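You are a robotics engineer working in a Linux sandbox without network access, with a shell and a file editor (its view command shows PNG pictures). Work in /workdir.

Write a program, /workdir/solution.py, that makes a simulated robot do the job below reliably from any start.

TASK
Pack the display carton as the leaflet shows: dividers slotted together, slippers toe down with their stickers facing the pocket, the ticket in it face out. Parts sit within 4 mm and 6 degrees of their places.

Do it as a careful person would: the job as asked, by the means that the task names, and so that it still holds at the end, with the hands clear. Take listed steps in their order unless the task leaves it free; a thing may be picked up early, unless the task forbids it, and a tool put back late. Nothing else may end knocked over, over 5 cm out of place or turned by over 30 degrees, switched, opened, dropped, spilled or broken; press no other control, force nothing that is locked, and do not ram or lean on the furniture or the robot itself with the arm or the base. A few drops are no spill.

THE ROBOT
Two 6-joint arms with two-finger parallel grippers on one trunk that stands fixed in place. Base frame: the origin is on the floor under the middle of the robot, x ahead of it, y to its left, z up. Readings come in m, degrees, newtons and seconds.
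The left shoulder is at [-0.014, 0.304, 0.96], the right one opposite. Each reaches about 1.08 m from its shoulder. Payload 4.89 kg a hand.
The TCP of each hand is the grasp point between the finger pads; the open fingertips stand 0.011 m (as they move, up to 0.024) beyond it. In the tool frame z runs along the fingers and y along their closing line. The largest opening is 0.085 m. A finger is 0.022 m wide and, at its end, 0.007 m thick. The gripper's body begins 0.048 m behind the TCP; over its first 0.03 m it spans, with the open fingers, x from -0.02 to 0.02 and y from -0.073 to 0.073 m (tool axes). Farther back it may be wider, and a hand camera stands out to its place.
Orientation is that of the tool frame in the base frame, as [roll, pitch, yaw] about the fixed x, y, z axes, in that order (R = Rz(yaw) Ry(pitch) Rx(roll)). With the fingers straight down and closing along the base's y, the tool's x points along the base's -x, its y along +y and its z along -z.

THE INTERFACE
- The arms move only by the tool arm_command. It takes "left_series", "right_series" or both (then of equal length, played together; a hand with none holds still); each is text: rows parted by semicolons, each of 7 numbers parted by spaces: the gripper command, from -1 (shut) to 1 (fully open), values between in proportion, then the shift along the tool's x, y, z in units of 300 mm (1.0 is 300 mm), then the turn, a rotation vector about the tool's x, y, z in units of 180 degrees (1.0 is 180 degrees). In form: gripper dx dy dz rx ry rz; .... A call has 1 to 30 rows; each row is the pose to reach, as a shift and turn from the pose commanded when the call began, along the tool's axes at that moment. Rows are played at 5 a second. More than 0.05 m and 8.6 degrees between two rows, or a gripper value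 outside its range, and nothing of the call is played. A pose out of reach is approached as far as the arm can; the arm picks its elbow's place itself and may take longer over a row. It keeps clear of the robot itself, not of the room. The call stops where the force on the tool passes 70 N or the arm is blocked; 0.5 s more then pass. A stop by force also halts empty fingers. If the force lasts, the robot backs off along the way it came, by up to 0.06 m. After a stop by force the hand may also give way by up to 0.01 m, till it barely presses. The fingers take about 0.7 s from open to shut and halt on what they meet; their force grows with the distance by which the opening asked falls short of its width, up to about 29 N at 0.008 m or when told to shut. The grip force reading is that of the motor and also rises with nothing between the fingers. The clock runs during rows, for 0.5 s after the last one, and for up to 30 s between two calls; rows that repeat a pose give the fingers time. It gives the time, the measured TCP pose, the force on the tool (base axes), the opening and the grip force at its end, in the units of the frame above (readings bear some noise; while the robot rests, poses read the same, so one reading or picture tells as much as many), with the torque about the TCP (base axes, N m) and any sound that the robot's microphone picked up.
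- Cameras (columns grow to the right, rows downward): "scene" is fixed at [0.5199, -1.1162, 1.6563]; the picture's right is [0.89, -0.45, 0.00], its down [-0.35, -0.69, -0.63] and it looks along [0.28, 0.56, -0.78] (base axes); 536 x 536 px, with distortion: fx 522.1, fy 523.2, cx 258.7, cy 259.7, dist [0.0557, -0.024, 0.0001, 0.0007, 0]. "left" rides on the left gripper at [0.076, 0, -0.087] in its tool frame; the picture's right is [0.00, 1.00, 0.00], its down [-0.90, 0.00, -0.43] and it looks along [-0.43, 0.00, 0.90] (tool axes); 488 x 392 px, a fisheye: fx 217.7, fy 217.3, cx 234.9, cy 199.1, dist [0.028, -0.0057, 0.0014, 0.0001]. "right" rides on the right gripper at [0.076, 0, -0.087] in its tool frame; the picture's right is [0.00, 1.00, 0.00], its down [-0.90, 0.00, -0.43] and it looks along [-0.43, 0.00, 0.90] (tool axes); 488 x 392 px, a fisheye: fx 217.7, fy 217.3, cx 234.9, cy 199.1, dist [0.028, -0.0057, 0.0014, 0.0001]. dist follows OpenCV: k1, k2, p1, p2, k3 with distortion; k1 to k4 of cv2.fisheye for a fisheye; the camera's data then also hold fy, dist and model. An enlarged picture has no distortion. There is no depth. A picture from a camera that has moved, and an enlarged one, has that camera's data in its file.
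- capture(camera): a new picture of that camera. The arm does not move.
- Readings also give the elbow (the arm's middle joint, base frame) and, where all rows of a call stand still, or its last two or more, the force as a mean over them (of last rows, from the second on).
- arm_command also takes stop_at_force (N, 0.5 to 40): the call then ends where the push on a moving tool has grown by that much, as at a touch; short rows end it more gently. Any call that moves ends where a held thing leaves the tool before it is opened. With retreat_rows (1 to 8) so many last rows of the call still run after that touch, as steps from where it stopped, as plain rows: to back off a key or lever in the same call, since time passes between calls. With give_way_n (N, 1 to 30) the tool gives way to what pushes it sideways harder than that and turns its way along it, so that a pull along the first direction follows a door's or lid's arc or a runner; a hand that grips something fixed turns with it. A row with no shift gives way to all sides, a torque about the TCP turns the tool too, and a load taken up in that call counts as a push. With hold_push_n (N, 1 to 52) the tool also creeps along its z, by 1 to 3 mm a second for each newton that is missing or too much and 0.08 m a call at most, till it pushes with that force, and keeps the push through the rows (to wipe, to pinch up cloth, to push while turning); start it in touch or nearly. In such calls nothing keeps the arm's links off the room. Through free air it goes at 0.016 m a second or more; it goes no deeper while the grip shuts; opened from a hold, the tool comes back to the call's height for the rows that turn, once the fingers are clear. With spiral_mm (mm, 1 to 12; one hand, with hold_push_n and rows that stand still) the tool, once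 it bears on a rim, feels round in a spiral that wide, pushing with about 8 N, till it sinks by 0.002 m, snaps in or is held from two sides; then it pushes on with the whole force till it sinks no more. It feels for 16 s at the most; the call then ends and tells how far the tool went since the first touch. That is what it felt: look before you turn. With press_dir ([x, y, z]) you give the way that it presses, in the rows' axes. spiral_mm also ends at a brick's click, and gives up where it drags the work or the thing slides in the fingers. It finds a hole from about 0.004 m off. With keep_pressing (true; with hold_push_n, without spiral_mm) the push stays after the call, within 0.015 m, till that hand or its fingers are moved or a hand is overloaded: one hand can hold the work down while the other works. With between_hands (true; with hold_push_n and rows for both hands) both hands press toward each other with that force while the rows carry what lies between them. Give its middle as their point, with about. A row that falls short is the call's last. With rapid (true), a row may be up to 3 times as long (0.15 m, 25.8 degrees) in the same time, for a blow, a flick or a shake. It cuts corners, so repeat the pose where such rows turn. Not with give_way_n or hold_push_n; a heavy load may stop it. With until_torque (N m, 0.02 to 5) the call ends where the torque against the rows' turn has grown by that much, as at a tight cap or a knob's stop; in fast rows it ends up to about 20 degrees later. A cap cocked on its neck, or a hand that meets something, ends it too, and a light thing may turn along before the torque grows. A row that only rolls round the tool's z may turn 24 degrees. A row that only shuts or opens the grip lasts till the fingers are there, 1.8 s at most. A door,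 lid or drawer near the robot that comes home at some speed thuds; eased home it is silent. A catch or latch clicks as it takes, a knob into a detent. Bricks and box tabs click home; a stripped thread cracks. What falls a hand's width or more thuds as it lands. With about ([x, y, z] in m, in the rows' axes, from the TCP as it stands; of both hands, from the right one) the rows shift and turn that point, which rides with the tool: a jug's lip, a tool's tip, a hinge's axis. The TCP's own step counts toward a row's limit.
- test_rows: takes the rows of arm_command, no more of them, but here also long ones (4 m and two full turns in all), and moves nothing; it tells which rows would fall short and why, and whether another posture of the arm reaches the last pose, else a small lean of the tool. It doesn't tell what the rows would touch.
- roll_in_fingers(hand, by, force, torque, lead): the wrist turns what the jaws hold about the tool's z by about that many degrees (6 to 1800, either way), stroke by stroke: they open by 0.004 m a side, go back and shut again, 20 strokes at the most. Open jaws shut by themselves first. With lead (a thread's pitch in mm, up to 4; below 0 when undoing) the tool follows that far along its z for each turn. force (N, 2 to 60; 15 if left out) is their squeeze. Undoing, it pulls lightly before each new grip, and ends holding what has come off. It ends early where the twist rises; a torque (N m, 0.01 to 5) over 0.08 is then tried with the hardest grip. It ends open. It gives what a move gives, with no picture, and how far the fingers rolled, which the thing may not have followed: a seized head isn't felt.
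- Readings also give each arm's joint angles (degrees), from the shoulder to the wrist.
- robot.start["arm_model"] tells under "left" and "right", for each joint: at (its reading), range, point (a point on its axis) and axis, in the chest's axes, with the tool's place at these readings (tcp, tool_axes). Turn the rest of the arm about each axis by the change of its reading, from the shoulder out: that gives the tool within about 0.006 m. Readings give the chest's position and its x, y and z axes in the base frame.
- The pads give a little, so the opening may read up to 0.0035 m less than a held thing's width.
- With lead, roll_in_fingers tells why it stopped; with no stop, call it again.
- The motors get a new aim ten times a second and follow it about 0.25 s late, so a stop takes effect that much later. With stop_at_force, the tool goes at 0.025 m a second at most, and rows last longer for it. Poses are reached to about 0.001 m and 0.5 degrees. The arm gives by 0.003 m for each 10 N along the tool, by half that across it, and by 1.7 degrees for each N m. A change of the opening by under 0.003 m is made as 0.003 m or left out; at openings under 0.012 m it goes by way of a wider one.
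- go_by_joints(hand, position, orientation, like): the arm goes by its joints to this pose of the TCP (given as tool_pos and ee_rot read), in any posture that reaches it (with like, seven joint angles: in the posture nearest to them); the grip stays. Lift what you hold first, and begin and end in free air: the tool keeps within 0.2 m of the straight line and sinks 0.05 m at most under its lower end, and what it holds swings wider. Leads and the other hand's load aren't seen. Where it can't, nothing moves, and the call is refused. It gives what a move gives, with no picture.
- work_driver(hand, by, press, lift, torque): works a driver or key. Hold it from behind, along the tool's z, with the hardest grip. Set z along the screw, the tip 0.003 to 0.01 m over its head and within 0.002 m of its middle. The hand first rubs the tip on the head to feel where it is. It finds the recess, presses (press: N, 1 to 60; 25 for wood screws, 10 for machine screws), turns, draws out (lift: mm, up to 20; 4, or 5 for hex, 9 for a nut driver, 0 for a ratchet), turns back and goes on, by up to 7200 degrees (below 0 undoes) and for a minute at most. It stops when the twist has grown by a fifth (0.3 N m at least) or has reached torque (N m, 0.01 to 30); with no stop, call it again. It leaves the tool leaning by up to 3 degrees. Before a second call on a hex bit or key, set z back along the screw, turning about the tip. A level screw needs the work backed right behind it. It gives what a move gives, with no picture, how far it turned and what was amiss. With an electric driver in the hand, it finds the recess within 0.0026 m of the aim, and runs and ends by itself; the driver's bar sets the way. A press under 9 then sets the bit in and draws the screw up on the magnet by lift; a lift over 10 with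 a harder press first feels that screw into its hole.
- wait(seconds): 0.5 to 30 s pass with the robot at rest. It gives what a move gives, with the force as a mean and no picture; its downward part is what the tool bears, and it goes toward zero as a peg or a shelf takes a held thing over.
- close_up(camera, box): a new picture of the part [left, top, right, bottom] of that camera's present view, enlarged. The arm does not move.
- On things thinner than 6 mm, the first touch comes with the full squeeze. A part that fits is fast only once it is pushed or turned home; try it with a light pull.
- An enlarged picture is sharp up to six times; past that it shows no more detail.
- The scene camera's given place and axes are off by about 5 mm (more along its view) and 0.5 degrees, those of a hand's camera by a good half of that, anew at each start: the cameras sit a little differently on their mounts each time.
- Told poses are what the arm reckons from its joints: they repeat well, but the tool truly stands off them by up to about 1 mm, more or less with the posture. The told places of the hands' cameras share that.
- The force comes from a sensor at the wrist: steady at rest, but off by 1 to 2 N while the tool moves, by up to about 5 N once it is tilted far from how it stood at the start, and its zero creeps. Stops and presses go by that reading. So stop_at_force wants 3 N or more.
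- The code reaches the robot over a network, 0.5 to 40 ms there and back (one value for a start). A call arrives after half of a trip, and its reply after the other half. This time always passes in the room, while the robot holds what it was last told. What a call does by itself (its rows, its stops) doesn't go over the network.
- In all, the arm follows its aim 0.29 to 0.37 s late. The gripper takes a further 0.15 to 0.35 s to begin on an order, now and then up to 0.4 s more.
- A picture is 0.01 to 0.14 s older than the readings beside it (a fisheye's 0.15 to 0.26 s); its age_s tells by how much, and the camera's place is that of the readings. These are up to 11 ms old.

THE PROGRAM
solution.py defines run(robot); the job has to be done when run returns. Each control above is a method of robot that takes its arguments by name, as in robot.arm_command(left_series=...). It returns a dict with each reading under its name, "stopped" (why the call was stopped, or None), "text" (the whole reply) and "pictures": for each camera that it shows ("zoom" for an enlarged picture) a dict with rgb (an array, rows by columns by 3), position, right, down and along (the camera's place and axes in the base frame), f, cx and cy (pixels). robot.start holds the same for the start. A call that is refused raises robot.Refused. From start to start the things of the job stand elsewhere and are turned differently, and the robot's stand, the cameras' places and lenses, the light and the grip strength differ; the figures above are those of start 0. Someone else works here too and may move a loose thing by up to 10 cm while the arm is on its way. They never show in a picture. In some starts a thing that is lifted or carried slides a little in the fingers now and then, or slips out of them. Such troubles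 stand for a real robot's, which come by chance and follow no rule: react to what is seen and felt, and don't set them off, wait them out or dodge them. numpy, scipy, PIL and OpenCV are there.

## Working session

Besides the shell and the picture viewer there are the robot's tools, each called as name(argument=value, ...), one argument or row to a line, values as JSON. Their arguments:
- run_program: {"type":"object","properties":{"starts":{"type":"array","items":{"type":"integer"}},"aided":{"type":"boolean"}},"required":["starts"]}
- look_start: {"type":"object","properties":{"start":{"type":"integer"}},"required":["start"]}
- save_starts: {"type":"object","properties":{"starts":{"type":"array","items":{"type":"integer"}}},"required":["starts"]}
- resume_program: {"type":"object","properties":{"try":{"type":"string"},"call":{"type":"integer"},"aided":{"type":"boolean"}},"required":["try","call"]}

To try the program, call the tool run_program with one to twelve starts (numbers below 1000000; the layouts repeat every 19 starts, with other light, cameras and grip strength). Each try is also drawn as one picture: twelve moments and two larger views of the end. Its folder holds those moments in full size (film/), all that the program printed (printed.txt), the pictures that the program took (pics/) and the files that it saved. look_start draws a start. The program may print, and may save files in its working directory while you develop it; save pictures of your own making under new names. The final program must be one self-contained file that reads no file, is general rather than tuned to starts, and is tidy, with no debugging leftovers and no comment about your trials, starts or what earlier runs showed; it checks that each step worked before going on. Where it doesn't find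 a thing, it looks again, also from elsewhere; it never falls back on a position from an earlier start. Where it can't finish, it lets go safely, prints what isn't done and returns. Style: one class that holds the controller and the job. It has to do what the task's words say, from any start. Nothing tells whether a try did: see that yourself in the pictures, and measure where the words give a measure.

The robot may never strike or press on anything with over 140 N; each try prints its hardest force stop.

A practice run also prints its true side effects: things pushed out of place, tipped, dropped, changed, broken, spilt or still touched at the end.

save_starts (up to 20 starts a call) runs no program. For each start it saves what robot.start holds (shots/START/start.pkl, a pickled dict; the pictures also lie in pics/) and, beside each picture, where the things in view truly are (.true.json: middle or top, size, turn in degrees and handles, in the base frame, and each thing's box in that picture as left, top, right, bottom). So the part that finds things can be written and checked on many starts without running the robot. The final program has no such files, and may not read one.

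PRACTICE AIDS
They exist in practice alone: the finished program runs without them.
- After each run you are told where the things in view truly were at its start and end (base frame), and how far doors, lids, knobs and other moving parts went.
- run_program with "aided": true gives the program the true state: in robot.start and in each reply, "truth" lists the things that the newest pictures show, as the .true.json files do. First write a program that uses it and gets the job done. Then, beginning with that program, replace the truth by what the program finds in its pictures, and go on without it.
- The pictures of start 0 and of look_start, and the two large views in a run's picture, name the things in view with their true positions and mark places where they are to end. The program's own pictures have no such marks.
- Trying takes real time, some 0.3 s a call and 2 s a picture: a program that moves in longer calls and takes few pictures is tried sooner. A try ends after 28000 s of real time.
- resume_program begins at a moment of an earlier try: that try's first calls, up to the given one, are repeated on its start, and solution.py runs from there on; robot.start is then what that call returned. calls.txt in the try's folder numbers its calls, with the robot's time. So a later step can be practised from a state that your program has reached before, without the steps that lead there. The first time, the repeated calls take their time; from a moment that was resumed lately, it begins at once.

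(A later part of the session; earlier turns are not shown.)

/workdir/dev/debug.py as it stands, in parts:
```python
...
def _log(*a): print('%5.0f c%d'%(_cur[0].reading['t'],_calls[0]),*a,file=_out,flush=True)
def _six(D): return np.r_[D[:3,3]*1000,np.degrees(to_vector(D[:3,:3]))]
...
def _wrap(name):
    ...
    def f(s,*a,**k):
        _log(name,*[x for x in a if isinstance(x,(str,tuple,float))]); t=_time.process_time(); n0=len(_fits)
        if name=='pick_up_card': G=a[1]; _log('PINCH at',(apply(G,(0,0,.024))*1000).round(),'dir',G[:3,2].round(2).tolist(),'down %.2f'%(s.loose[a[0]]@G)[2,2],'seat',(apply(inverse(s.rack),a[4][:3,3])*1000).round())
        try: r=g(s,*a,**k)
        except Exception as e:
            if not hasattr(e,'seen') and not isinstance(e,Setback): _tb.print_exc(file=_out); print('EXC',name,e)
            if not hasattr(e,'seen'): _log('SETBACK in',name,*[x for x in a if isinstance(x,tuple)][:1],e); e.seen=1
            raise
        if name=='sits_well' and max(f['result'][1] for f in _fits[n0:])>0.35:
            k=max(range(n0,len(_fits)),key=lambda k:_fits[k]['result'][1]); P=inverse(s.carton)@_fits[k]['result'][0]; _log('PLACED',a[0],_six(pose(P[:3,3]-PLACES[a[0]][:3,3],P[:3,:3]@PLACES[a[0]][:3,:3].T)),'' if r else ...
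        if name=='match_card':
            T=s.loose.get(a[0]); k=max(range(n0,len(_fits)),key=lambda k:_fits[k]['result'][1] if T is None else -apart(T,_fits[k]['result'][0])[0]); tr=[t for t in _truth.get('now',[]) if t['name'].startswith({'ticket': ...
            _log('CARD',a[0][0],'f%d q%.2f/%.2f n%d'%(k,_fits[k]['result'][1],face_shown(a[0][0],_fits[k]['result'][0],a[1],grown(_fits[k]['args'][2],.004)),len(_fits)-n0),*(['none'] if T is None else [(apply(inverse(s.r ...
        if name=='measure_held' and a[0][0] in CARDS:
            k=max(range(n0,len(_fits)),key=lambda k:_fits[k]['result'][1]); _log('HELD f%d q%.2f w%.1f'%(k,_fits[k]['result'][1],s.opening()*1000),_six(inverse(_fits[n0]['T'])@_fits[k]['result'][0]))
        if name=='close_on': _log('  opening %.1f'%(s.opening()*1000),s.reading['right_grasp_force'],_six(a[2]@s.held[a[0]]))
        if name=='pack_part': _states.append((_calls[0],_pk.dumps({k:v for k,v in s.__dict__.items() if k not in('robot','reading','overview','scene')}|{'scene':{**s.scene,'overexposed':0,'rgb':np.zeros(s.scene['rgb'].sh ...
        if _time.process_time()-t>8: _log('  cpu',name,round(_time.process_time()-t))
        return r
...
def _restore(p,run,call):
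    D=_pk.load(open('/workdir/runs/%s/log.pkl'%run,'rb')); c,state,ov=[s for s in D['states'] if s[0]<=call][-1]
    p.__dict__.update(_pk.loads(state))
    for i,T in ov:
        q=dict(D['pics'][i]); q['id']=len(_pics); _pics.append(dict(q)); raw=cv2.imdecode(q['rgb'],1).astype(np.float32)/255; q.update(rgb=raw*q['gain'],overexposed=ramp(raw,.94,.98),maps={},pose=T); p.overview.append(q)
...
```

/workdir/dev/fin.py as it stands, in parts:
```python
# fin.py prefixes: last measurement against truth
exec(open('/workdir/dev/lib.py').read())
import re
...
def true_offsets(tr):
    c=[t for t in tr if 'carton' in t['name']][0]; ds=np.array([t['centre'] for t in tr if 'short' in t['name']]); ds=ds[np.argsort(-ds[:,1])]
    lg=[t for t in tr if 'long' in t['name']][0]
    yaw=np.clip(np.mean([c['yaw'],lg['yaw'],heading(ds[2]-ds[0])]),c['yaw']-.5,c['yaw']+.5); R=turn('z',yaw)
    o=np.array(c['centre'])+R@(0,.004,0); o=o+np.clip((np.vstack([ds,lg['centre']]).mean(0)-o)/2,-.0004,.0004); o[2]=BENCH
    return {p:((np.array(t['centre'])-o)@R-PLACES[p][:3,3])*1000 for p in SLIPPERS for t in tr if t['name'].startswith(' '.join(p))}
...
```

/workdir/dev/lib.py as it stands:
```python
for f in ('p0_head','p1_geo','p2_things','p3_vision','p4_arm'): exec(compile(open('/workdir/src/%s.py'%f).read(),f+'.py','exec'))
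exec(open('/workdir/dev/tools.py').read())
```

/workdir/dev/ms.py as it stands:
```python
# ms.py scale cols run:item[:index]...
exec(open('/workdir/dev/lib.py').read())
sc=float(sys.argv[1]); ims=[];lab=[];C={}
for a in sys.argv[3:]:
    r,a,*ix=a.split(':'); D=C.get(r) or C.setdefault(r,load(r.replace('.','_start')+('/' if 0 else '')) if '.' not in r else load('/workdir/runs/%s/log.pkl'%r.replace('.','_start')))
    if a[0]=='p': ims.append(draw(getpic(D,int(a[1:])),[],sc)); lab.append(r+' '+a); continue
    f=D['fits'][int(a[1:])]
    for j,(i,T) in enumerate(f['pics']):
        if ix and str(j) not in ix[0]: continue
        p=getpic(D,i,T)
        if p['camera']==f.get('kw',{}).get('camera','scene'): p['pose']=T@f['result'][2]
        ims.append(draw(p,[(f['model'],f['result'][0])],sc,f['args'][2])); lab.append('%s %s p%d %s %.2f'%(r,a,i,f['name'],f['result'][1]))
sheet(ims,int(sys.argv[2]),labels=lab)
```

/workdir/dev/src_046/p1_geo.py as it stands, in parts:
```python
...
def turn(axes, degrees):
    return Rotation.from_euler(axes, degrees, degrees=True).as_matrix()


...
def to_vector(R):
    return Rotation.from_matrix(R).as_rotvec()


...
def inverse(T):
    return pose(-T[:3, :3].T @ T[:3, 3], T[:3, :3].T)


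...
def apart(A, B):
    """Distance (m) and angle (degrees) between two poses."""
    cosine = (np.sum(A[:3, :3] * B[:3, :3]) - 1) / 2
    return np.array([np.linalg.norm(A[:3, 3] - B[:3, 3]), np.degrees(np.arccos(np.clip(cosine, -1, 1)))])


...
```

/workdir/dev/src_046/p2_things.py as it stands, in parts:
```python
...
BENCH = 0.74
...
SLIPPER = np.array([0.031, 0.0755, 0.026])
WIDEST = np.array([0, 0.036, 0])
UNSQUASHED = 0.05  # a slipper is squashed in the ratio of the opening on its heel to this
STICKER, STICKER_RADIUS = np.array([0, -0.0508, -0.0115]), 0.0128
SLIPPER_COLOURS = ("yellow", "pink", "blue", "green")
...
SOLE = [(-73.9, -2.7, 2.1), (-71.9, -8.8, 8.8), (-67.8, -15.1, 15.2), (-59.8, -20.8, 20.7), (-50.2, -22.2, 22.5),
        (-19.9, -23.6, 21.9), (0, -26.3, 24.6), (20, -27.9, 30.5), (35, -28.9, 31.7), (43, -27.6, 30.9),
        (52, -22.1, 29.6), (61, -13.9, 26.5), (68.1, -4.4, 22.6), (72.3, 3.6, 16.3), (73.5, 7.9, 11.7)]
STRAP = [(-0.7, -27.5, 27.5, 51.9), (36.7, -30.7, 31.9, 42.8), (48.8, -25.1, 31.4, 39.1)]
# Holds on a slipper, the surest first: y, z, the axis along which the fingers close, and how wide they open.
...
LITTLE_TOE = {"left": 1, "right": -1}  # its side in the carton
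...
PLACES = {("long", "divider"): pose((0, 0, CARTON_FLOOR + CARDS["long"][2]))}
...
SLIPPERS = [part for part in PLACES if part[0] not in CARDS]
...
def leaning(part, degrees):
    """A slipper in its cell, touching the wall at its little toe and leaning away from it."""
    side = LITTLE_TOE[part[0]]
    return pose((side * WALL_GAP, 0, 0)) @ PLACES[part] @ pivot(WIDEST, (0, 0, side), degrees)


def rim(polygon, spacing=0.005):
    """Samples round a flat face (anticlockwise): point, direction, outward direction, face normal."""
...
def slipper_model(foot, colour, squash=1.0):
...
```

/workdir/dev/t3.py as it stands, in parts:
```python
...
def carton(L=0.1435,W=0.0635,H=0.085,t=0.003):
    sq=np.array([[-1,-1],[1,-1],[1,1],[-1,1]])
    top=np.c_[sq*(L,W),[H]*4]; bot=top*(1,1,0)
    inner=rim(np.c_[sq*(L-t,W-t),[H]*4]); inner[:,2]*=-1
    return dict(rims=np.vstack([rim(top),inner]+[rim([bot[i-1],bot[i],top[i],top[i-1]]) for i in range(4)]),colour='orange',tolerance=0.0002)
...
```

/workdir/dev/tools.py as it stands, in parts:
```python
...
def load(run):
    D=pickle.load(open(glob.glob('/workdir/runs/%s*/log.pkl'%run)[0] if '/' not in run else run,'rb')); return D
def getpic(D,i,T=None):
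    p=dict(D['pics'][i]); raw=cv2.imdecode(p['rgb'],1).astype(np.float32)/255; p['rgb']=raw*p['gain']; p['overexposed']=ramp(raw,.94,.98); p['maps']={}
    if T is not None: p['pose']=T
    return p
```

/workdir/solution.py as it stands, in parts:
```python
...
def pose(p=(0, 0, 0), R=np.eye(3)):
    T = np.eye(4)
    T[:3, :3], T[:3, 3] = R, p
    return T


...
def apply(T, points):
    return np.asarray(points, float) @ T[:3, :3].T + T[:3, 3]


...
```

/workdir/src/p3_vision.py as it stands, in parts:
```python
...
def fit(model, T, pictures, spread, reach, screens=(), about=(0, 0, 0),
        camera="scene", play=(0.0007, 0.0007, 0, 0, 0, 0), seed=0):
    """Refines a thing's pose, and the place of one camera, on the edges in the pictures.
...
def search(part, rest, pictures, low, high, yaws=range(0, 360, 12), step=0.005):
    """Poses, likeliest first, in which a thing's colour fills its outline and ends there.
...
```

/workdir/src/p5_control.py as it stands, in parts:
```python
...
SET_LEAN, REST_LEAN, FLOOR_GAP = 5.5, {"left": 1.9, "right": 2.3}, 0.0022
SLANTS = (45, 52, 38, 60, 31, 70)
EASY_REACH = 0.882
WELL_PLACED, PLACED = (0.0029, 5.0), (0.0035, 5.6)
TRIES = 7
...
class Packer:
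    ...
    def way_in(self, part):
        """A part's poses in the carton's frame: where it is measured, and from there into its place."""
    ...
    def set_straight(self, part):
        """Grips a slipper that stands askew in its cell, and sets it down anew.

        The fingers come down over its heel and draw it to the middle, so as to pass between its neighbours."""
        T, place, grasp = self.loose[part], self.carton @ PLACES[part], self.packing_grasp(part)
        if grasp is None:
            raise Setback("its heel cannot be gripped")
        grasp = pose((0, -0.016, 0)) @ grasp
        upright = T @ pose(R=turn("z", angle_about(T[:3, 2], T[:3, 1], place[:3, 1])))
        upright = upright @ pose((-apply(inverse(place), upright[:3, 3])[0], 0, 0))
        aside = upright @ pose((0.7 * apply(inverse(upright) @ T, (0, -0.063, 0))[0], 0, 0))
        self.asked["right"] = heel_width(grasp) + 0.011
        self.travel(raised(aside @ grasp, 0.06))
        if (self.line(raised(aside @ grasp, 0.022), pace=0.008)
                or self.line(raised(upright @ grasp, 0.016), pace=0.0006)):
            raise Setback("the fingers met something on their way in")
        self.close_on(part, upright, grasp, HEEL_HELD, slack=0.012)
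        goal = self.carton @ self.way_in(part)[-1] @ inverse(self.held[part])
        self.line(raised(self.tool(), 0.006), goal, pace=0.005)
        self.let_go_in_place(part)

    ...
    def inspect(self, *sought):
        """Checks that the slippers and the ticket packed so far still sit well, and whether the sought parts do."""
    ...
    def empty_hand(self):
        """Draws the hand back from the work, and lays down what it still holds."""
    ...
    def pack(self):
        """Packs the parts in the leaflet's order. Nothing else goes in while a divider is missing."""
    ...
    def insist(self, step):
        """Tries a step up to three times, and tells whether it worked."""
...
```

```bash
cd /workdir; python3 dev/sum.py 048 2>&1 | cut -c1-110 | grep -v median; python3 dev/fin.py 048 | tail -n +9
```

```text
== 048_start75 546 c274 empty_hand
== 048_start76 624 c320 empty_hand
   c275 Lg [ 2.3 -2.3 -0. 0.7 -0.1 0.2] q 0.98 f276
   c275 Lb [ 4.5 -1.2 -0. 0.2 2.2 -0.3] q 0.88 f277
== 048_start77 637 c332 empty_hand
   c170 Lp [ 2.3 -2.2 0. -0.4 -0.7 -0.7] q 0.96 f248
   c281 Lb [ 3.4 -2.3 -0. 0.3 1.2 -0.3] q 0.80 f301
   c281 Ly [ 2.8 -1.4 -0. 0.6 0.6 0.7] q 0.74 f303
   c305 Ly [ 2.8 -1.1 0. -0.2 -0.3 1.1] q 0.89 f326
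== 048_start78 674 c344 empty_hand
   c168 close_on Ry the fingers did not get hold of it
   c279 Lg [ 2.4 -1.8 0. -0.1 -0.6 -0. ] q 0.99 f295
   c312 Ry [ 1.3 -4.1 4.4 -0.9 1.6 -0.8] q 0.79 f347
   c328 Ry [ 1.3 -2.6 4.2 -1.6 1. -0.3] q 0.79 f369
== 048_start79 627 c319 empty_hand
   c274 Lg [ 2.9 -0.9 0. -0.3 -0.9 1.1] q 0.99 f287
   c274 Lb [ 3.7 -0.5 0. -0.5 0.6 -0. ] q 0.99 f288
== 048_start80 1346 c699 empty_hand
   c192 Lb [ 2.4 -2.6 -0. -0.3 0.7 -2.8] q 0.93 f270
   c245 Rp [-2.9 0.8 0. -1. 2.3 -3.6] q 0.86 f305
   c249 Ly [-1.7 -0.3 -0.1 -0.2 -4.7 -2.9] q 0.86 f310
   c265 Rp [ 5.5 0.8 -0.5 -1.3 8.9 -2.4] q 0.82 f326
   c337 Lp [ 3.5 -1.2 -0. -0.4 2.5 -3.3] q 1.00 f352
   c337 Ly [-1.4 -1.8 -0.1 0.1 -4.7 -2.5] q 0.91 f353
   c365 Ry [-2.6 -1.4 0. -0.4 0.2 -3.2] q 0.83 f374
   c381 Lg [ 3. -0.5 -0. -0.4 1.2 -3. ] q 0.95 f391
== 048_start81 693 c353 empty_hand
   c21 arrange_carton the carton is not where it was
   c300 Lp [ 3.2 -0.6 0. 0.1 0.6 0.6] q 0.99 f305
   c312 Lp [ 3.5 -0.7 0. 0.2 0.7 1.9] q 0.99 f317
   c316 Lp [ 3.5 -0.7 0. 0.2 0.5 1.9] q 0.98 f321
== 048_start82 742 c391 empty_hand
   c167 approach_slipper Ry it is not where it was
   c230 Rp [-3. -0.9 0. -0. 0.2 -0.5] q 0.76 f285
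   c234 Lg [ 2.1 -2.3 -0. 0.3 -0.1 -0.1] q 0.94 f292
   c234 Lp [ 2.6 -1.7 0. 0.3 -0.3 0.1] q 0.97 f294
   c234 Rp [-2.9 -0.8 0. 0.2 0.6 -0.5] q 0.80 f302
   c318 Lg [ 2.4 -1.9 0. 0.4 -0.6 1.4] q 0.96 f339
   c318 Lb [ 3.3 -1. -0. 0.3 1.3 -0.5] q 0.88 f340
   c346 Lg [ 2.3 -2. 0. 0.1 -0.6 1.1] q 0.96 f367
== 048_start83 683 c358 empty_hand
   c24 put_in Ld it did not come up
   c235 approach_slipper Rp it is not where it was
   c292 relay_slipper Rg it did not come up
== 048_start84 775 c404 empty_hand
   c90 approach_slipper Lb it is not where it was
   c114 approach_slipper Lb it is not where it was
   c193 Lp [ 2.9 -0.5 0. -0.2 -0.3 0.4] q 0.99 f303
   c205 Lp [ 4.2 -0.9 -0. -0.1 1.9 1.8] q 0.97 f306
   c209 Lp [ 4.7 -0.7 0. -0.1 1.9 2. ] q 0.98 f310
   c225 Lp [ 3.6 -0. 0. -0.2 0.9 0.6] q 0.98 f317
   c229 Lp [ 3.9 -0.3 0. -0.2 1. 0.6] q 0.99 f321
   c323 Lg [ 2.9 -0.4 0. -0. -0.6 1.4] q 0.99 f355
== 048_start87 717 c368 empty_hand
   c287 line_up Rg the held thing left the tool
== 048_start88 656 c341 empty_hand
   c50 put_in Sd it did not come up
   c188 line_up Ly the held thing left the tool
first placements 96 mean [ 1.6 -0.4  0.  -0.1 -1.9  0. ] sd [0.5 0.6 0.  0.3 0.7 1.2] x [0.7 1.  1.3 1.6 2.  2
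048_start76 rp true [-2.1 -3.   0.5] seen [-1.6 -1.3 -0.   0.5  1.7  0.1]
048_start78 rg true [-2.2 -2.9  0.5] seen [-0.6 -1.5 -0.  -0.2  1.8 -0.1]
[2.2 2.6 3.  3.1 3.7 3.7] 88
```

```bash
cd /workdir && grep "calibrate q" runs/048_start80/out.txt | cut -c12-120 | sort -k5,5 -r | awk '!s[$NF]++ || 0'; grep "PLACED\|SETBACK\|STOP" runs/048_start80/out.txt | cut -c6-105 | sed "s/PLACED //; s/[(',)]//g; s/  */ /g; s/NOTE bad//; s/left /L/; s/right /R/" | head -50
```

```text
 fit 71 calibrate q 0.94 [ 0.  0.  0.  0.  0. -0.] cam [ 2.   2.  -4.1  0.5  0.2  0.3] [9]
 fit 39 calibrate q 0.84 [ 2.3 -0.7  0.   0.   0.   0.1] cam [-1.7 -1.   1.3 -0.1 -0.1 -0.1] [4, 5, 6]
 c56 long divider [-0. -0.2 0.3 0. 0. 0. ] 
 c71 short divider 1 [ 0.2 0.3 -0.1 0.1 -0. -0.4] 
 c84 short divider 2 [ 0.2 0. -0.3 0.1 -0. -0.2] 
 c97 short divider 3 [ 0.3 0.2 -0.2 0. -0. -0.1] 
 c123 Lgreen [ 0.8 0. -0. -0.3 -1.4 -3.4] 
 c141 Lblue [ 1.7 -1.7 -0. -0.2 -0.8 -3.7] 
 c145 STOP row 1 Rhand: the held thing Lthe tool; the comma [1.1 -0.6 0.4] 0.0344
 c170 Lpink [ 1.6 -0.5 -0. -0.3 -0.5 -4. ] 
 c188 Lyellow [ 0.7 0.1 -0. -0.4 -2.2 -3. ] 
 c192 Lgreen [ 1.5 -0.2 -0. -0.2 0.2 -1.7] 
 c192 Lblue [ 2.4 -2.6 -0. -0.3 0.7 -2.8]  q 0.93 f270
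 c192 Lpink [ 1.8 -0.8 -0. -0.4 -0.6 -3.6] 
 c192 Lyellow [ 0.4 -0.3 -0. -0.3 -2.3 -2.8] 
 c204 Lblue [ 0.8 -1. -0. -0.3 -2.1 -2.4] 
 c208 Lgreen [ 1.3 -0.5 -0. -0.1 0.3 -0.9] 
 c208 Lblue [ 0.8 -1.6 -0. -0.5 -1.6 -1.5] 
 c208 Lpink [ 1.8 -1. -0. -0.2 -0.4 -3.5] 
 c208 Lyellow [ 0.5 -0.5 -0. -0.2 -2.3 -2.9] 
 c212 STOP row 1 Rhand: the held thing Lthe tool; the comma [2.5 -0.5 -0.8] 0.0336
 c227 Ryellow [-2.5 -0.9 0. -0.3 1.3 -4.1] 
 c245 Rpink [-2.9 0.8 0. -1. 2.3 -3.6]  q 0.86 f305
 c249 Lgreen [ 2. -0.5 -0. -0.2 0.7 -1. ] 
 c249 Lblue [ 1.3 -1.6 -0. -0.7 -1.2 -1.6] 
 c249 Lpink [ 2.4 -1.1 -0. -0.3 0.2 -3.4] 
 c249 Lyellow [-1.7 -0.3 -0.1 -0.2 -4.7 -2.9]  q 0.86 f310
 c249 Ryellow [-2.2 -1.3 0. -0.3 0.9 -3.8] 
 c249 Rpink [-2.3 0.3 0.2 -1. 2.7 -2.9] 
 c261 Lyellow [ 0.8 -2. -0. 0.1 -2.2 -2.4] 
 c265 Lgreen [ 1.7 -0.5 -0. -0.5 0.7 -2.5] 
 c265 Lblue [ 1.1 -1.5 -0. -0.7 -1.1 -1.6] 
 c265 Lpink [ 2.3 -1. -0. -0.3 0.4 -3.2] 
 c265 Lyellow [ 0.5 -2. -0. -0.1 -2.4 -2.2] 
 c265 Ryellow [-2.5 -1.2 0. -0.4 0.7 -3.7] 
 c265 Rpink [ 5.5 0.8 -0.5 -1.3 8.9 -2.4]  q 0.82 f326
 c277 Rpink [-2.2 0.1 -0. -0.8 2.7 -2.4] 
 c305 Rblue [-2.4 -1.3 0. -0.2 1.6 -3. ] 
 c333 Rgreen [-2.4 -0.4 -0. -0.8 1.9 -4.1] 
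 c337 Lgreen [ 2.8 -0.6 -0. -0.2 0.7 -2.8] 
 c337 Lblue [-0.7 -1.4 -0.1 -0.4 -3.6 -2.2] 
 c337 Lpink [ 3.5 -1.2 -0. -0.4 2.5 -3.3]  q 1.00 f352
 c337 Lyellow [-1.4 -1.8 -0.1 0.1 -4.7 -2.5]  q 0.91 f353
 c337 Ryellow [-2.1 -1.3 -0. -0.3 0.6 -2.8] 
 c337 Rpink [-2.3 -0.4 0.1 -0.5 1.3 -0.9] 
 c337 Rblue [-1.6 -1.7 0. -0.4 1.4 -2. ] 
 c337 Rgreen [-1.8 -1. 0.1 -0.8 2.1 -2.7] 
 c349 Lpink [ 0.5 0.2 -0. -0.6 -2.7 -2.3] 
 c361 Lyellow [ 0.4 -1.9 -0. 0. -2.8 -1.5] 
 c365 Lgreen [ 2.8 -0.6 -0. -0.3 1.1 -3. ] 
 c365 Lblue [ 0.6 -1.4 -0. -0.5 -2.1 -2.4] 
 c365 Lpink [ 0.2 0. -0. -0.6 -2.7 -2.3] 
```

```bash
cd /workdir && grep "NOTE\|SETBACK\|STOP\|set_straight\|MOVED" runs/048_start80/out.txt | tail -n +14 | cut -c6-100 | sed "s/PLACED //; s/[(',)]//g; s/  */ /g; s/NOTE bad//; s/left /L/; s/right /R/" | awk '{c=substr($1,2)+0} c>362' | head -44; python3 dev/ms.py 0.9 3 048.80:f352 048.80:f374:01 048.80:f39:1
```

```text
 c365 Ryellow [-2.6 -1.4 0. -0.4 0.2 -3.2]  q 0.83 f374
 c365 set_straight Ryellow
 c373 MOVED Ryellow toddler slipper [0.831 -0.32 0.82] 112.0 -> [0.828 -0.313 0.82] 11
 c381 Lgreen [ 3. -0.5 -0. -0.4 1.2 -3. ]  q 0.95 f391
 c381 Rblue [-2.4 -1.7 0.1 -0.4 0.5 -2. ]  q 0.65 f398
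 c381 set_straight Lgreen
 c397 set_straight Rblue
 c405 MOVED Rblue toddler slipper [0.877 -0.449 0.82] 111.0 -> [0.875 -0.442 0.82] 110
 c454 Lgreen [ 4.4 -2. -0. -0.1 2.8 -0.8]  q 0.92 f450
 c454 Lblue [ 3.1 -1.7 -0. -0.3 1.1 -3.5]  q 0.96 f451
 c454 Ryellow [-4.7 -0.2 -0.1 -0.5 -3.6 -3.3]  q 0.83 f454
 c454 Rpink [-3.5 -0.5 0. -0.5 -0.6 -2.1]  q 0.83 f455
 c454 set_straight Lgreen
 c466 set_straight Lblue
 c482 set_straight Ryellow
 c490 MOVED Ryellow toddler slipper [0.832 -0.321 0.82] 112.0 -> [0.828 -0.311 0.819] 
 c494 Ryellow [-4.2 0. -0. -0.6 -2.4 -3.5]  q 0.81 f484
 c498 Ryellow [-3.9 -0.1 -0. -0.7 -2.6 -3.2]  q 0.84 f490
 c498 Rblue [-3.5 -0.7 0. -0.5 -0.6 -0.7]  q 0.61 f491
 c498 Rgreen [-3.7 -1.1 0. -0.5 -1. -0.8]  q 0.79 f497
 c498 set_straight Rgreen
 c506 MOVED Rgreen toddler slipper [0.902 -0.514 0.82] 109.0 -> [0.899 -0.507 0.82] 10
 c510 set_straight Ryellow
 c515 MOVED Ryellow toddler slipper [0.829 -0.312 0.819] 110.0 -> [0.831 -0.318 0.819]
 c522 Ryellow [-5.2 -0.9 -0.3 -0.3 -6.9 -3.7]  q 0.82 f507
 c526 Lyellow [ 2.9 -2.1 -0. -0.1 0.9 -3.1]  q 0.91 f512
 c526 Ryellow [-4.9 -0.8 -0.3 -0.4 -6.8 -3.3]  q 0.80 f513
 c526 set_straight Lyellow
 c542 set_straight Rpink
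 c554 Rpink [-4.2 -0.5 -0. -0.7 -2.1 -2.8]  q 0.79 f528
 c558 Rpink [-4.4 -0.4 -0. -0.4 -2.2 -2. ]  q 0.81 f539
 c558 set_straight Rpink
 c566 MOVED Rblue toddler slipper [0.876 -0.445 0.82] 109.0 -> [0.874 -0.439 0.819] 10
 c570 Rpink [-5.8 -0.6 -0.2 -0.8 -5.5 -4. ]  q 0.74 f543
 c574 Rpink [-6.3 -0.9 -0.1 -0.6 -5.1 -3.6]  q 0.79 f554
 c574 set_straight Rblue
 c582 MOVED Rblue toddler slipper [0.878 -0.45 0.82] 110.0 -> [0.875 -0.441 0.819] 109
 c586 Rblue [-3.8 -0.4 0. -0.5 -0.9 -2.7]  q 0.75 f563
 c590 Rblue [-3.5 -0.6 0. -0.5 -0.9 -1.9]  q 0.63 f574
 c590 set_straight Rblue
 c595 STOP row 1 Rhand: the held thing Lthe tool; the comma [0.4 0.7 -0.6] 0.0296
 c603 set_straight Ryellow
 c608 SETBACK in close_on Ryellow the fingers did not get hold of it
 c620 Ryellow [-5.3 3.8 -0.4 -6.7 -5.4 -0.2]  q 0.70 f595
```

View /workdir/dev/a.png

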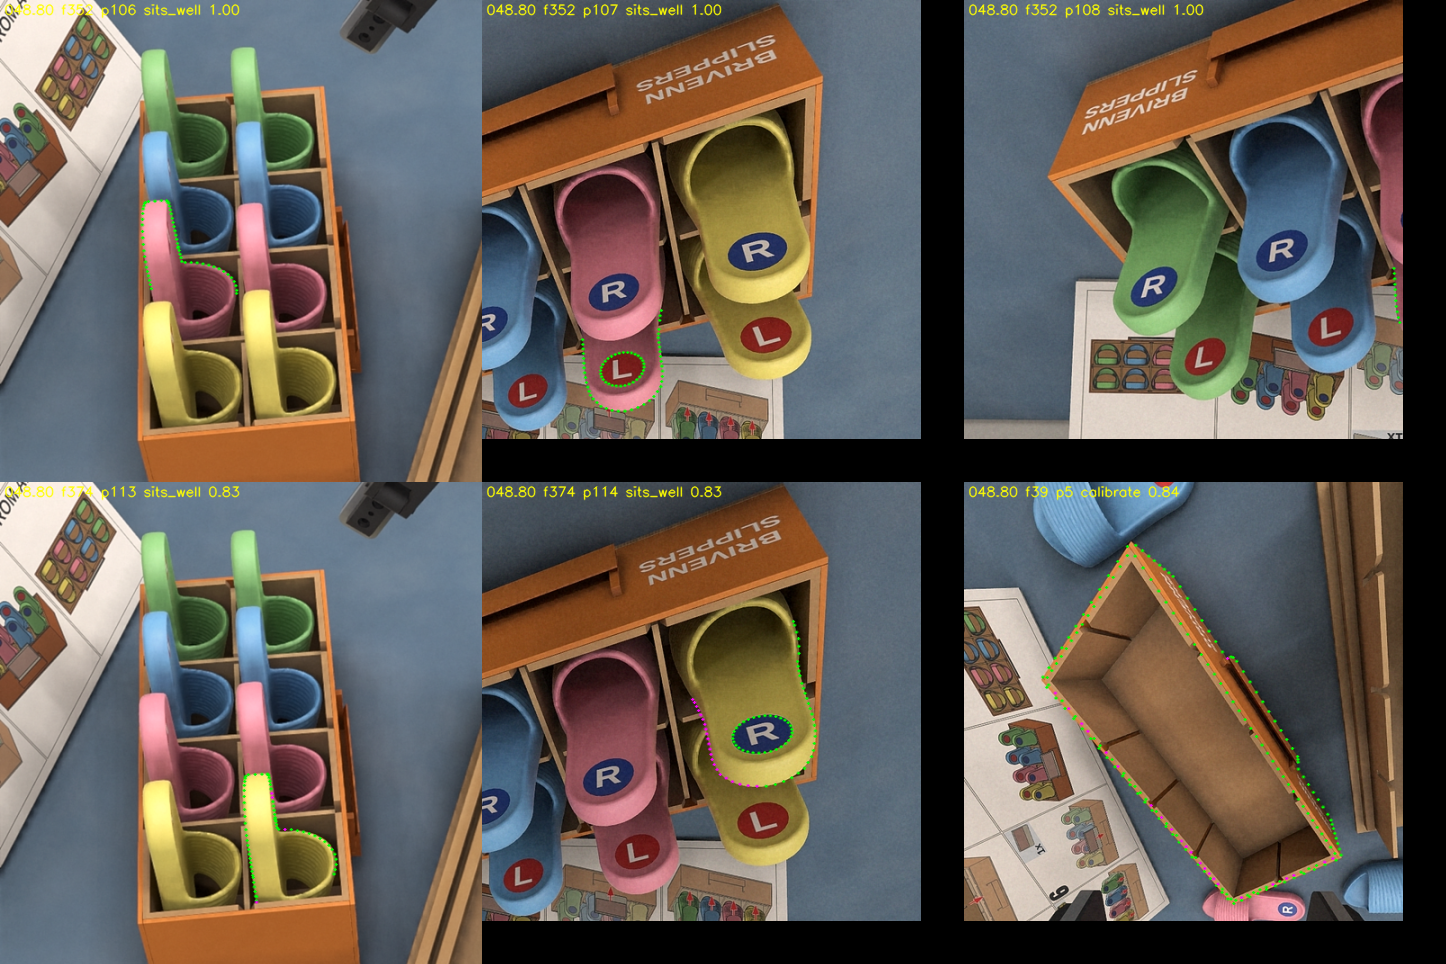

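```bash
cd /workdir && cat > dev/tr.py <<'EOF'
# tr.py run 'left yellow' c0 c1 : true carton and slipper per call, in the carton frame at c0
exec(open('/workdir/dev/lib.py').read())
D=load('/workdir/runs/%s/log.pkl'%sys.argv[1].replace('.','_start'))
for name,c0,c1 in zip(sys.argv[2::3],map(int,sys.argv[3::3]),map(int,sys.argv[4::3])):
  o=None; last=None; print(name)
  for c,n,tr in D['truth']:
    if c0<=c<=c1:
        g=lambda s:[t for t in tr if s in t['name']]
        if not g('carton') or not g(name): continue
        ca,s=g('carton')[0],g(name)[0]
        if o is None: R=turn('z',ca['yaw']); o=np.array(ca['centre'])+R@(0,.004,0); y0=ca['yaw']; o[2]=BENCH
        dc=((np.array(ca['centre'])-o)@R+(0,.004,0))*1e3; ds=((np.array(s['centre'])-o)@R-PLACES[tuple(name.split())][:3,3])*1e3
        l='carton %4.1f %4.1f y%d | slip %4.1f %4.1f %4.1f y%d t%s'%(*dc[:2],ca['yaw']-y0,*ds,(s['yaw']-y0)%360-180,s['tilt'])
        if l!=last: print(' c%d'%c,l)
        last=l
EOF
python3 dev/tr.py 048.80 'right yellow' 365 377 'right yellow' 482 494 'right pink' 558 570; sed -n '/c482 set_straight/,/c494/p' runs/048_start80/out.txt | cut -c6-90 | head -12
```

```text
right yellow
 c365 carton -0.0 -0.0 y0 | slip -1.9 -1.5  0.5 y0 t90
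 c370 carton -0.0 -0.0 y0 | slip  0.3 -1.3  0.5 y-1 t90
 c371 carton -0.0 -0.0 y0 | slip  2.3  1.2  0.5 y2 t90
 c372 carton -0.0 -0.0 y0 | slip  6.4  0.8  0.5 y2 t90
 c373 carton -0.0 -0.0 y0 | slip -1.3  0.3  0.5 y1 t90
right yellow
 c482 carton -0.0 -0.0 y0 | slip -4.4  0.4 -0.5 y0 t90
 c486 carton -0.0 -0.0 y0 | slip -2.2  0.7 -0.5 y0 t90
 c487 carton -0.0 -0.0 y0 | slip  2.3  1.2 -0.5 y-1 t90
 c488 carton -0.0 -0.0 y0 | slip  2.6  2.1  1.5 y2 t90
 c489 carton -0.0 -0.0 y0 | slip  7.6  1.4  0.5 y2 t90
 c490 carton -0.0 -0.0 y0 | slip -3.1  1.0 -0.5 y0 t90
right pink
 c558 carton -0.0 -0.0 y0 | slip -3.5 -0.5 -0.5 y1 t90
 c562 carton -0.0 -0.0 y0 | slip -2.2  0.1 -0.5 y1 t90
 c563 carton -0.0 -0.0 y0 | slip  3.1  0.2 -0.5 y-3 t89
 c564 carton -0.0 -0.0 y0 | slip  4.4  0.8  1.5 y-1 t90
 c565 carton -0.0 -0.0 y0 | slip -0.0  0.3 -0.5 y-1 t90
 c566 carton -0.0 -0.0 y0 | slip -5.4  0.1 -1.5 y-1 t90
 c567 carton -0.0 -0.0 y0 | slip -2.2  0.1 -0.5 y-1 t90
 c568 carton -0.0 -0.0 y0 | slip -5.4  0.1 -1.5 y-1 t90
 c482 set_straight ('right', 'yellow')
 c485 close_on ('right', 'yellow') (0.018, 0.048)
 c487   opening 27.6 34.5 [ 0.2  0.6 -0.1  0.1  0.   0. ]
 c488 let_go_in_place ('right', 'yellow')
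 c488 release 0.058
 c490 MOVED right yellow toddler slipper [0.832, -0.321, 0.82] 112.0 -> [0.828, -0.31
 c494   fit 483 carton_seen q 0.92 [ 0.9 -0.4 -0.1  0.   0.   0. ] cam [0.3 0.  0.  0
```

```bash
cd /workdir && cat > dev/ss.py <<'EOF'
# outcomes of set_straight and of first placements
import glob,re,sys,numpy as np
np.set_printoptions(precision=1,suppress=True,linewidth=170)
A={}
for f in sorted(sum((glob.glob('/workdir/runs/%s*/out.txt'%p) for p in sys.argv[1:]),[])):
    mode=None; last={}
    for l in open(f):
        m=re.search(r"c(\d+) (set_straight|put_in) \('(left|right)', '(\w+)'\)",l)
        if m: mode=m[2],m[3],m[4],m[1]
        if 'SETBACK' in l: mode=None
        m=re.search(r"PLACED \('(\w+)', '([\w ]+)'\) \[(.*)\]",l)
        if m:
            v=np.array(m[3].split(),float)
            if mode and (m[1],m[2])==mode[1:3]:
                A.setdefault(mode[:2],[]).append((f.split('/')[-2].replace('_start','.')+':'+mode[3]+mode[2][0],v,last.get(mode[1:3]))); mode=None
            last[m[1],m[2]]=v
for k,v in sorted(A.items()):
    V=np.array([x[1] for x in v]); print(k,len(v),'med',np.median(V,0),'sd',V.std(0))
for k in ('set_straight','right'),('set_straight','left'):
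    print(k); print('; '.join('%s %.1f/%.1f>%.1f/%.1f'%(n,b[0],b[4],v[0],v[4]) for n,v,b in A.get(k,[]) if k[1]=='right' or abs(v[0])>2 or abs(v[4])>3.3))
EOF
python3 dev/ss.py 033 037 04; grep -n "def heel_grasp" -A22 src/p4_arm.py
```

```text
('put_in', 'left') 180 med [ 1.8 -0.6  0.  -0.2 -1.8  0.2] sd [0.4 0.6 0.  0.3 0.7 0.9]
('put_in', 'right') 180 med [-1.4 -0.3  0.   0.   2.1  0.1] sd [0.6 0.6 0.  0.3 0.7 1. ]
('set_straight', 'left') 51 med [ 1.4 -0.8  0.  -0.1 -1.7  0.4] sd [1.  1.1 0.  0.7 1.4 1.2]
('set_straight', 'right') 19 med [-2.1  0.   0.  -0.7  1.6 -2.7] sd [1.5 1.1 0.1 0.3 2.7 1.9]
('set_straight', 'right')
037.45:310y 1.5/1.9>-0.8/2.0; 037.50:298y 1.4/2.3>-1.1/1.9; 045.65:262p -0.6/1.7>-0.4/2.4; 046.74:292b -1.6/2.1>-1.7/2.1; 048.78:312y 1.3/1.6>-0.9/1.6; 048.78:328y 1.3/1.0>-0.7/1.9; 048.80:265p 5.5/8.9>-2.2/2.7; 048.80:365y -2.6/0.2>-1.9/2.1; 048.80:397b -2.4/0.5>-2.1/1.9; 048.80:482y -4.7/-3.6>-4.2/-2.4; 048.80:498g -3.7/-1.0>-2.5/1.3; 048.80:510y -3.9/-2.6>-5.2/-6.9; 048.80:542p -3.5/-0.6>-4.2/-2.1; 048.80:558p -4.4/-2.2>-5.8/-5.5; 048.80:574b -3.5/-0.6>-3.8/-0.9; 048.80:590b -3.5/-0.9>-2.9/0.8; 048.80:663p -3.2/-0.2>-2.5/1.6; 048.82:262p -2.9/0.6>-1.3/2.7; 048.84:371b -3.5/-2.8>-1.1/1.5
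('set_straight', 'left')
033.40:283p 3.5/0.6>2.3/-1.6; 037.42:299b 3.2/0.1>0.8/-3.5; 044.43:318p 4.0/1.5>2.1/-1.1; 044.58:123b 3.6/1.7>-0.3/-4.9; 044.59:274p 3.2/0.5>3.9/0.6; 044.59:291y 3.3/1.4>2.7/0.0; 046.72:132b 1.4/-3.6>1.4/-3.5; 048.77:281b 3.4/1.2>2.2/-0.8; 048.77:293y 2.8/0.6>2.8/-0.3; 048.81:300p 3.2/0.6>3.5/0.7; 048.81:320p 3.5/0.5>2.3/-0.6; 048.82:318b 3.3/1.3>2.2/-0.7; 048.84:193p 2.9/-0.3>4.2/1.9; 048.84:213p 4.7/1.9>3.6/0.9; 048.84:233p 3.9/1.0>2.8/-0.6; 048.84:335p 4.0/1.0>4.4/2.6
131:def heel_grasp(slant):
132-    """The tool in a slipper's frame, gripping the sides of the heel and slanted toward the toe."""
133-    lowest = 0.003 + 0.011 * np.sin(np.radians(slant)) - SLIPPER[2]
134-    return backed(pose((0, -0.035, lowest), pointing(-90, slant, 90)), fingertip(0.03))
135-
136-
137-def heel_width(grasp):
138-    """How wide a slipper is between the fingertips of a heel grasp."""
139-    return 0.0545 + 0.22 * apply(grasp, (0, 0, fingertip(0.03)))[1]
140-
141-
142-def any_grasps(T):
143-    """Tool poses (in its own frame) and openings that grip a slipper at T from above, the surest first."""
144-    found, up = [], T[2, :3]
145-    ways = [(0, 0), *itertools.product((12, 24, 36, 48, 58, 66), range(0, 360, 15))]
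146-    for (rank, (y, z, axis, opening)), (lean, toward) in itertools.product(enumerate(HOLDS), ways):
147-        along = pointing(0, lean, toward)[:, 2] @ T[:3, :3]
148-        square, level = unit(np.eye(3)[axis] - along[axis] * along), unit(np.cross(along, up))
149-        lines = [square, level] if lean and abs(square @ level) < 0.99 else [square]
150-        for across, short in itertools.product(lines, (0.003, 0.009, 0.015)):
151-            askew, slope = 1 - across[axis] ** 2, abs(across @ up - across[axis] * up[axis])
152-            slips_off = axis == 1 and across[1] * across[2] > 0.08  # the strap slopes down to the toe
153-            if askew < (0.52 if rank == 2 else 0.18) and slope < (0.13 if rank == 2 else 0.42) and not slips_off:
```

```bash
cd /workdir && cat > dev/t_sole.py <<'EOF'
exec(open('/workdir/dev/fin.py').read().split("if __name__")[0])
from multiprocessing import Pool
np.set_printoptions(precision=2)
def model(foot,colour,inset,z0):
    m=slipper_model(foot,colour)
    if inset is None: return m
    st=np.array([1 if foot=='left' else -1,1,1])/1000
    low=[[(x*(1-inset/23),y*(1-inset/74),z0) for x in (l,r)] for y,l,r in SOLE]
    m[0]['solids']=[np.vstack([s,(np.vstack(piece)-(0.75,0,26))*st]) for s,piece in zip(m[0]['solids'],(low[:6],low[5:7],low[6:]))]+m[0]['solids'][3:]
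    return m
V=[(None,0),(2,0),(4,0),(7,0),(3,1.5)]
def one(path):
    D=load(path); out=[]
    idx=[k for k,f in enumerate(D['fits']) if f['name']=='carton_seen' and len(f['pics'])==3 and D['pics'][f['pics'][0][0]]['camera']=='scene']
    k0=idx[-1] if 'start80' not in path else [k for k in idx if k<352][-1]
    C=D['fits'][k0]['result'][0]; ps=[getpic(D,i,T) for i,T in D['fits'][k0]['pics']]
    tr=true_offsets(ps[0]['truth']); best={}
    for f in D['fits'][k0+1:]:
        if f['name']!='sits_well': break
        if len(f['model'])==2 and f['model'][0]['colour'] in SLIPPER_COLOURS:
            part=min(SLIPPERS,key=lambda p:apart(C@PLACES[p],f['result'][0])[0])
            if f['result'][1]>best.get(part,{'result':(0,0)})['result'][1] and part[1]==f['model'][0]['colour']: best[part]=f
    for part,f in best.items():
        row=[]
        for v in V:
            T,q,_=fit(model(*part,*v),f['T'],ps,*f['args']); P=inverse(C)@T
            row.append([q,*((P[:3,3]-PLACES[part][:3,3])*1e3-tr[part])[:2],*np.degrees(to_vector(P[:3,:3]@PLACES[part][:3,:3].T))])
        out.append(row)
    return np.array(out)
paths=sorted(glob.glob('/workdir/runs/048*/log.pkl'))
with Pool(2) as P: R=P.map(one,paths)
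A=np.vstack(R)
for k,v in enumerate(V): print(v,'mean',A[:,k].mean(0),'sd',A[:,k].std(0),'yaw per run',np.array([r[:,k,5].mean() for r in R]).round(1))
EOF
OMP_NUM_THREADS=1 timeout 575 python3 dev/t_sole.py
```

```text
(None, 0) mean [ 0.87  0.29  0.46 -0.11 -0.23  0.08] sd [0.09 0.52 0.6  0.33 2.05 0.96] yaw per run [ 0.6  0.1  0.3  0.3  0.6 -2.4  0.4 -0.5  0.6  0.8 -0.3  0.4]
(2, 0) mean [ 0.81  0.21  0.44 -0.01 -0.17 -0.04] sd [0.09 0.5  0.58 0.41 2.02 0.53] yaw per run [ 0.1 -0.1 -0.  -0.3  0.   0.8 -0.2 -0.7 -0.1 -0.1  0.1  0. ]
(4, 0) mean [ 0.86  0.22  0.51  0.01 -0.19 -0.07] sd [0.09 0.5  0.57 0.34 2.04 0.48] yaw per run [-0.2  0.   0.2 -0.1 -0.1  0.6 -0.4 -0.5 -0.1 -0.3 -0.1  0.1]
(7, 0) mean [ 0.87  0.29  0.5  -0.03 -0.2   0.2 ] sd [0.09 0.5  0.59 0.32 2.05 0.52] yaw per run [ 0.4  0.1  0.3  0.3  0.3  0.3  0.4 -0.5  0.5 -0.  -0.2  0.5]
(3, 1.5) mean [ 0.87  0.26  0.5  -0.03 -0.21 -0.01] sd [0.09 0.5  0.58 0.31 2.03 0.48] yaw per run [ 0.   0.1  0.2  0.2 -0.  -0.5  0.  -0.5  0.1 -0.  -0.2  0.4]
```

```bash
cd /workdir && grep -n "def pivot" -A4 src/p1_geo.py; grep -n "def angle_about" -A4 src/p1_geo.py; grep -n "def squared_up" -A12 src/p4_arm.py; grep -n "def centred" -A6 src/p4_arm.py; grep -n "sole = " src/p2_things.py; grep -n "MOUNT_PLAY =" src/p5_control.py; cat dev/j.py | head -30
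```

```text
54:def pivot(point, axis, degrees):
55-    R = from_vector(np.radians(degrees) * np.asarray(axis))
56-    return pose(point - R @ point, R)
57-
58-
78:def angle_about(axis, a, b):
79-    """The turn about the axis that takes direction a to direction b."""
80-    return np.degrees(np.arctan2(np.linalg.det([axis, a, b]), a @ b - (a @ axis) * (b @ axis)))
81-
82-
183:def squared_up(T):
184-    """A part's pose in the hand once the pads have turned its nearest axis onto their closing line."""
185-    axis = T[:3, np.abs(T[1, :3]).argmax()]
186-    swing = unit(np.cross(axis * np.sign(axis[1]), (0, 1, 0))) * np.arccos(min(abs(axis[1]), 1))
187-    return pose(R=from_vector(swing)) @ T
188-
189-
190-def centred(T):
191-    """The same, and midway between the pads."""
192-    T = squared_up(T)
193-    return pose((0, -T[1, 3], 0)) @ T
194-
195-
190:def centred(T):
191-    """The same, and midway between the pads."""
192-    T = squared_up(T)
193-    return pose((0, -T[1, 3], 0)) @ T
194-
195-
196-def let_go_pose(part, grasp):
128:    sole = [[(x, y, z) for x in (left, right) for z in (4, 16.3)] for y, left, right in SOLE]
177:    sole = [(x, y, -0.017, 0.009) for y, half in ((-0.066, 0), (-0.05, 0.014), (-0.02, 0.014), (0.04, 0.022),
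10:MOUNT_PLAY = {"right": (0.003, 0.003, 0.006, 0.3, 0.3, 0.3), "scene": (0.006, 0.006, 0.008, 0.5, 0.5, 0.5)}
def job(p):
    p.insist(p.set_up); rng=np.random.default_rng(int(p.carton[0,3]*1e6)); res=[]
    for part in [*DIVIDERS,('ticket','card')]:
        drops=1 if part[0]!='long' or rng.random()<LONG_SHARE else 0; bad=False
        for k in range(4):
            try:
                if bad: p.recover(part)
                bad=True; p.arrange_carton()
                if drops:
                    p.take_card(part); p.lift(part); drops-=1
                    if p.held:
                        t=p.tool(); d=(rng.uniform(0.005,0.05),rng.uniform(-.015,.015),0); a=(0,rng.uniform(0,8),rng.uniform(-20,20)*(1 if part[0]=='short' else .25))
                        p.line(pose(t[:3,3]+d,turn('xyz',a)@t[:3,:3])); p.release(FOR_CARD); p.play([p.tool()]*5); _log('DROP',part,np.round(d,3).tolist(),np.round(a))
                    continue
                if part not in p.packed: p.pack_part(part)
                if part in p.packed: break
            except (Setback,p.robot.Refused) as e: _log('NOTE',e)
        res.append(part in p.packed)
        if not res[-1] and part[0]=='long': break
    print(res)
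LONG_SHARE=0.6
```

```bash
cd /workdir && python3 - <<'EOF'
def edit(p,*pairs):
    s=open(p).read()
    for a,b in pairs:
        assert s.count(a)==1,(a,s.count(a)); s=s.replace(a,b)
    open(p,'w').write(s)
edit('src/p2_things.py',
('''    sole = [[(x, y, z) for x in (left, right) for z in (4, 16.3)] for y, left, right in SOLE]
''','''    sole = [[(x * across, y * along, z) for x in (left, right) for z, across, along in SOLE_LAYERS]
            for y, left, right in SOLE]
'''),
('''STRAP = [''','''SOLE_LAYERS = [(1.5, 0.87, 0.96), (4, 1, 1), (16.3, 1, 1)]  # height, and shares of the width and length
STRAP = ['''))
edit('src/p5_control.py',
('''        The fingers come down over its heel and draw it to the middle, so as to pass between its neighbours."""''',
'''        The fingers come down over its heel and draw it to the middle, so as to pass between its neighbours.
        Held by the heel's end it may keep its lean, so its toe is swung over by that much more."""'''),
('''        goal = self.carton @ self.way_in(part)[-1] @ inverse(self.held[part])
''','''        side = LITTLE_TOE[part[0]]
        swing = max(side * apply(inverse(place) @ T, TOE)[0] + TOE_CREEP, 0) / (TOE - STICKER)[1]
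        goal = (self.carton @ self.way_in(part)[-1] @ pivot(STICKER, (0, 0, side), np.degrees(swing))
                @ inverse(self.held[part]))
'''),
('''SLANTS = (45''','''TOE_CREEP = 0.0075  # how far the toe end of a standing slipper shifts as its heel is squeezed
SLANTS = (45'''))
edit('src/p2_things.py',('WIDEST = np.array([0, 0.036, 0])','WIDEST, TOE = np.array([(0, 0.036, 0), (0, SLIPPER[1], 0)])'))
EOF
cp dev/j.py dev/j_cards.py; cat > dev/j.py <<'EOF'
_pivot=pivot; _spoil=[None]
def pivot(point,axis,degrees): return _pivot(point,axis,_spoil[0] if point is STICKER and _spoil[0] is not None else degrees)
def job(p):
    global TOE_CREEP,WELL_PLACED
    p.insist(p.set_up); p.tries['ticket','card']=TRIES; WELL_PLACED=(.012,14); p.pack()
    def state(part):
        P=p.packed[part] if part in p.packed else inverse(p.carton)@p.loose[part]
        v=_six(pose(P[:3,3]-PLACES[part][:3,3],P[:3,:3]@PLACES[part][:3,:3].T)); return np.array([v[0],v[4]])*LITTLE_TOE[part[0]]
    def again(part):
        if part in p.packed: p.loose[part]=p.carton@p.packed.pop(part)
        p.set_straight(part); p.inspect(*[q for q in SLIPPERS if q in p.loose])
    modes=[-1,.005,.0075,.010]
    for rnd in range(4):
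        for k,part in enumerate(SLIPPERS):
            try:
                for sw in (-2,-3.5):
                    if state(part)[0]<3: _spoil[0]=sw; again(part)
                _spoil[0]=None; TOE_CREEP=modes[(k+rnd)%4]; a=state(part); c=p.carton; o={q:state(q) for q in SLIPPERS if q!=part}
                again(part)
                _log('EXP',TOE_CREEP,part[0][0]+part[1][0],*a.round(1),*state(part).round(1),round(apart(c,p.carton)[0]*1e3,1),round(max(abs(state(q)[0]-v[0]) for q,v in o.items()),1))
            except Exception as e:
                _log('EXPFAIL',part,repr(e)); p.empty_hand(); p.inspect(*SLIPPERS)
EOF
./build.sh dev/debug.py dev/j.py; python3 -c "import ast;ast.parse(open('solution.py').read())"
```

```text
1910 solution.py
```

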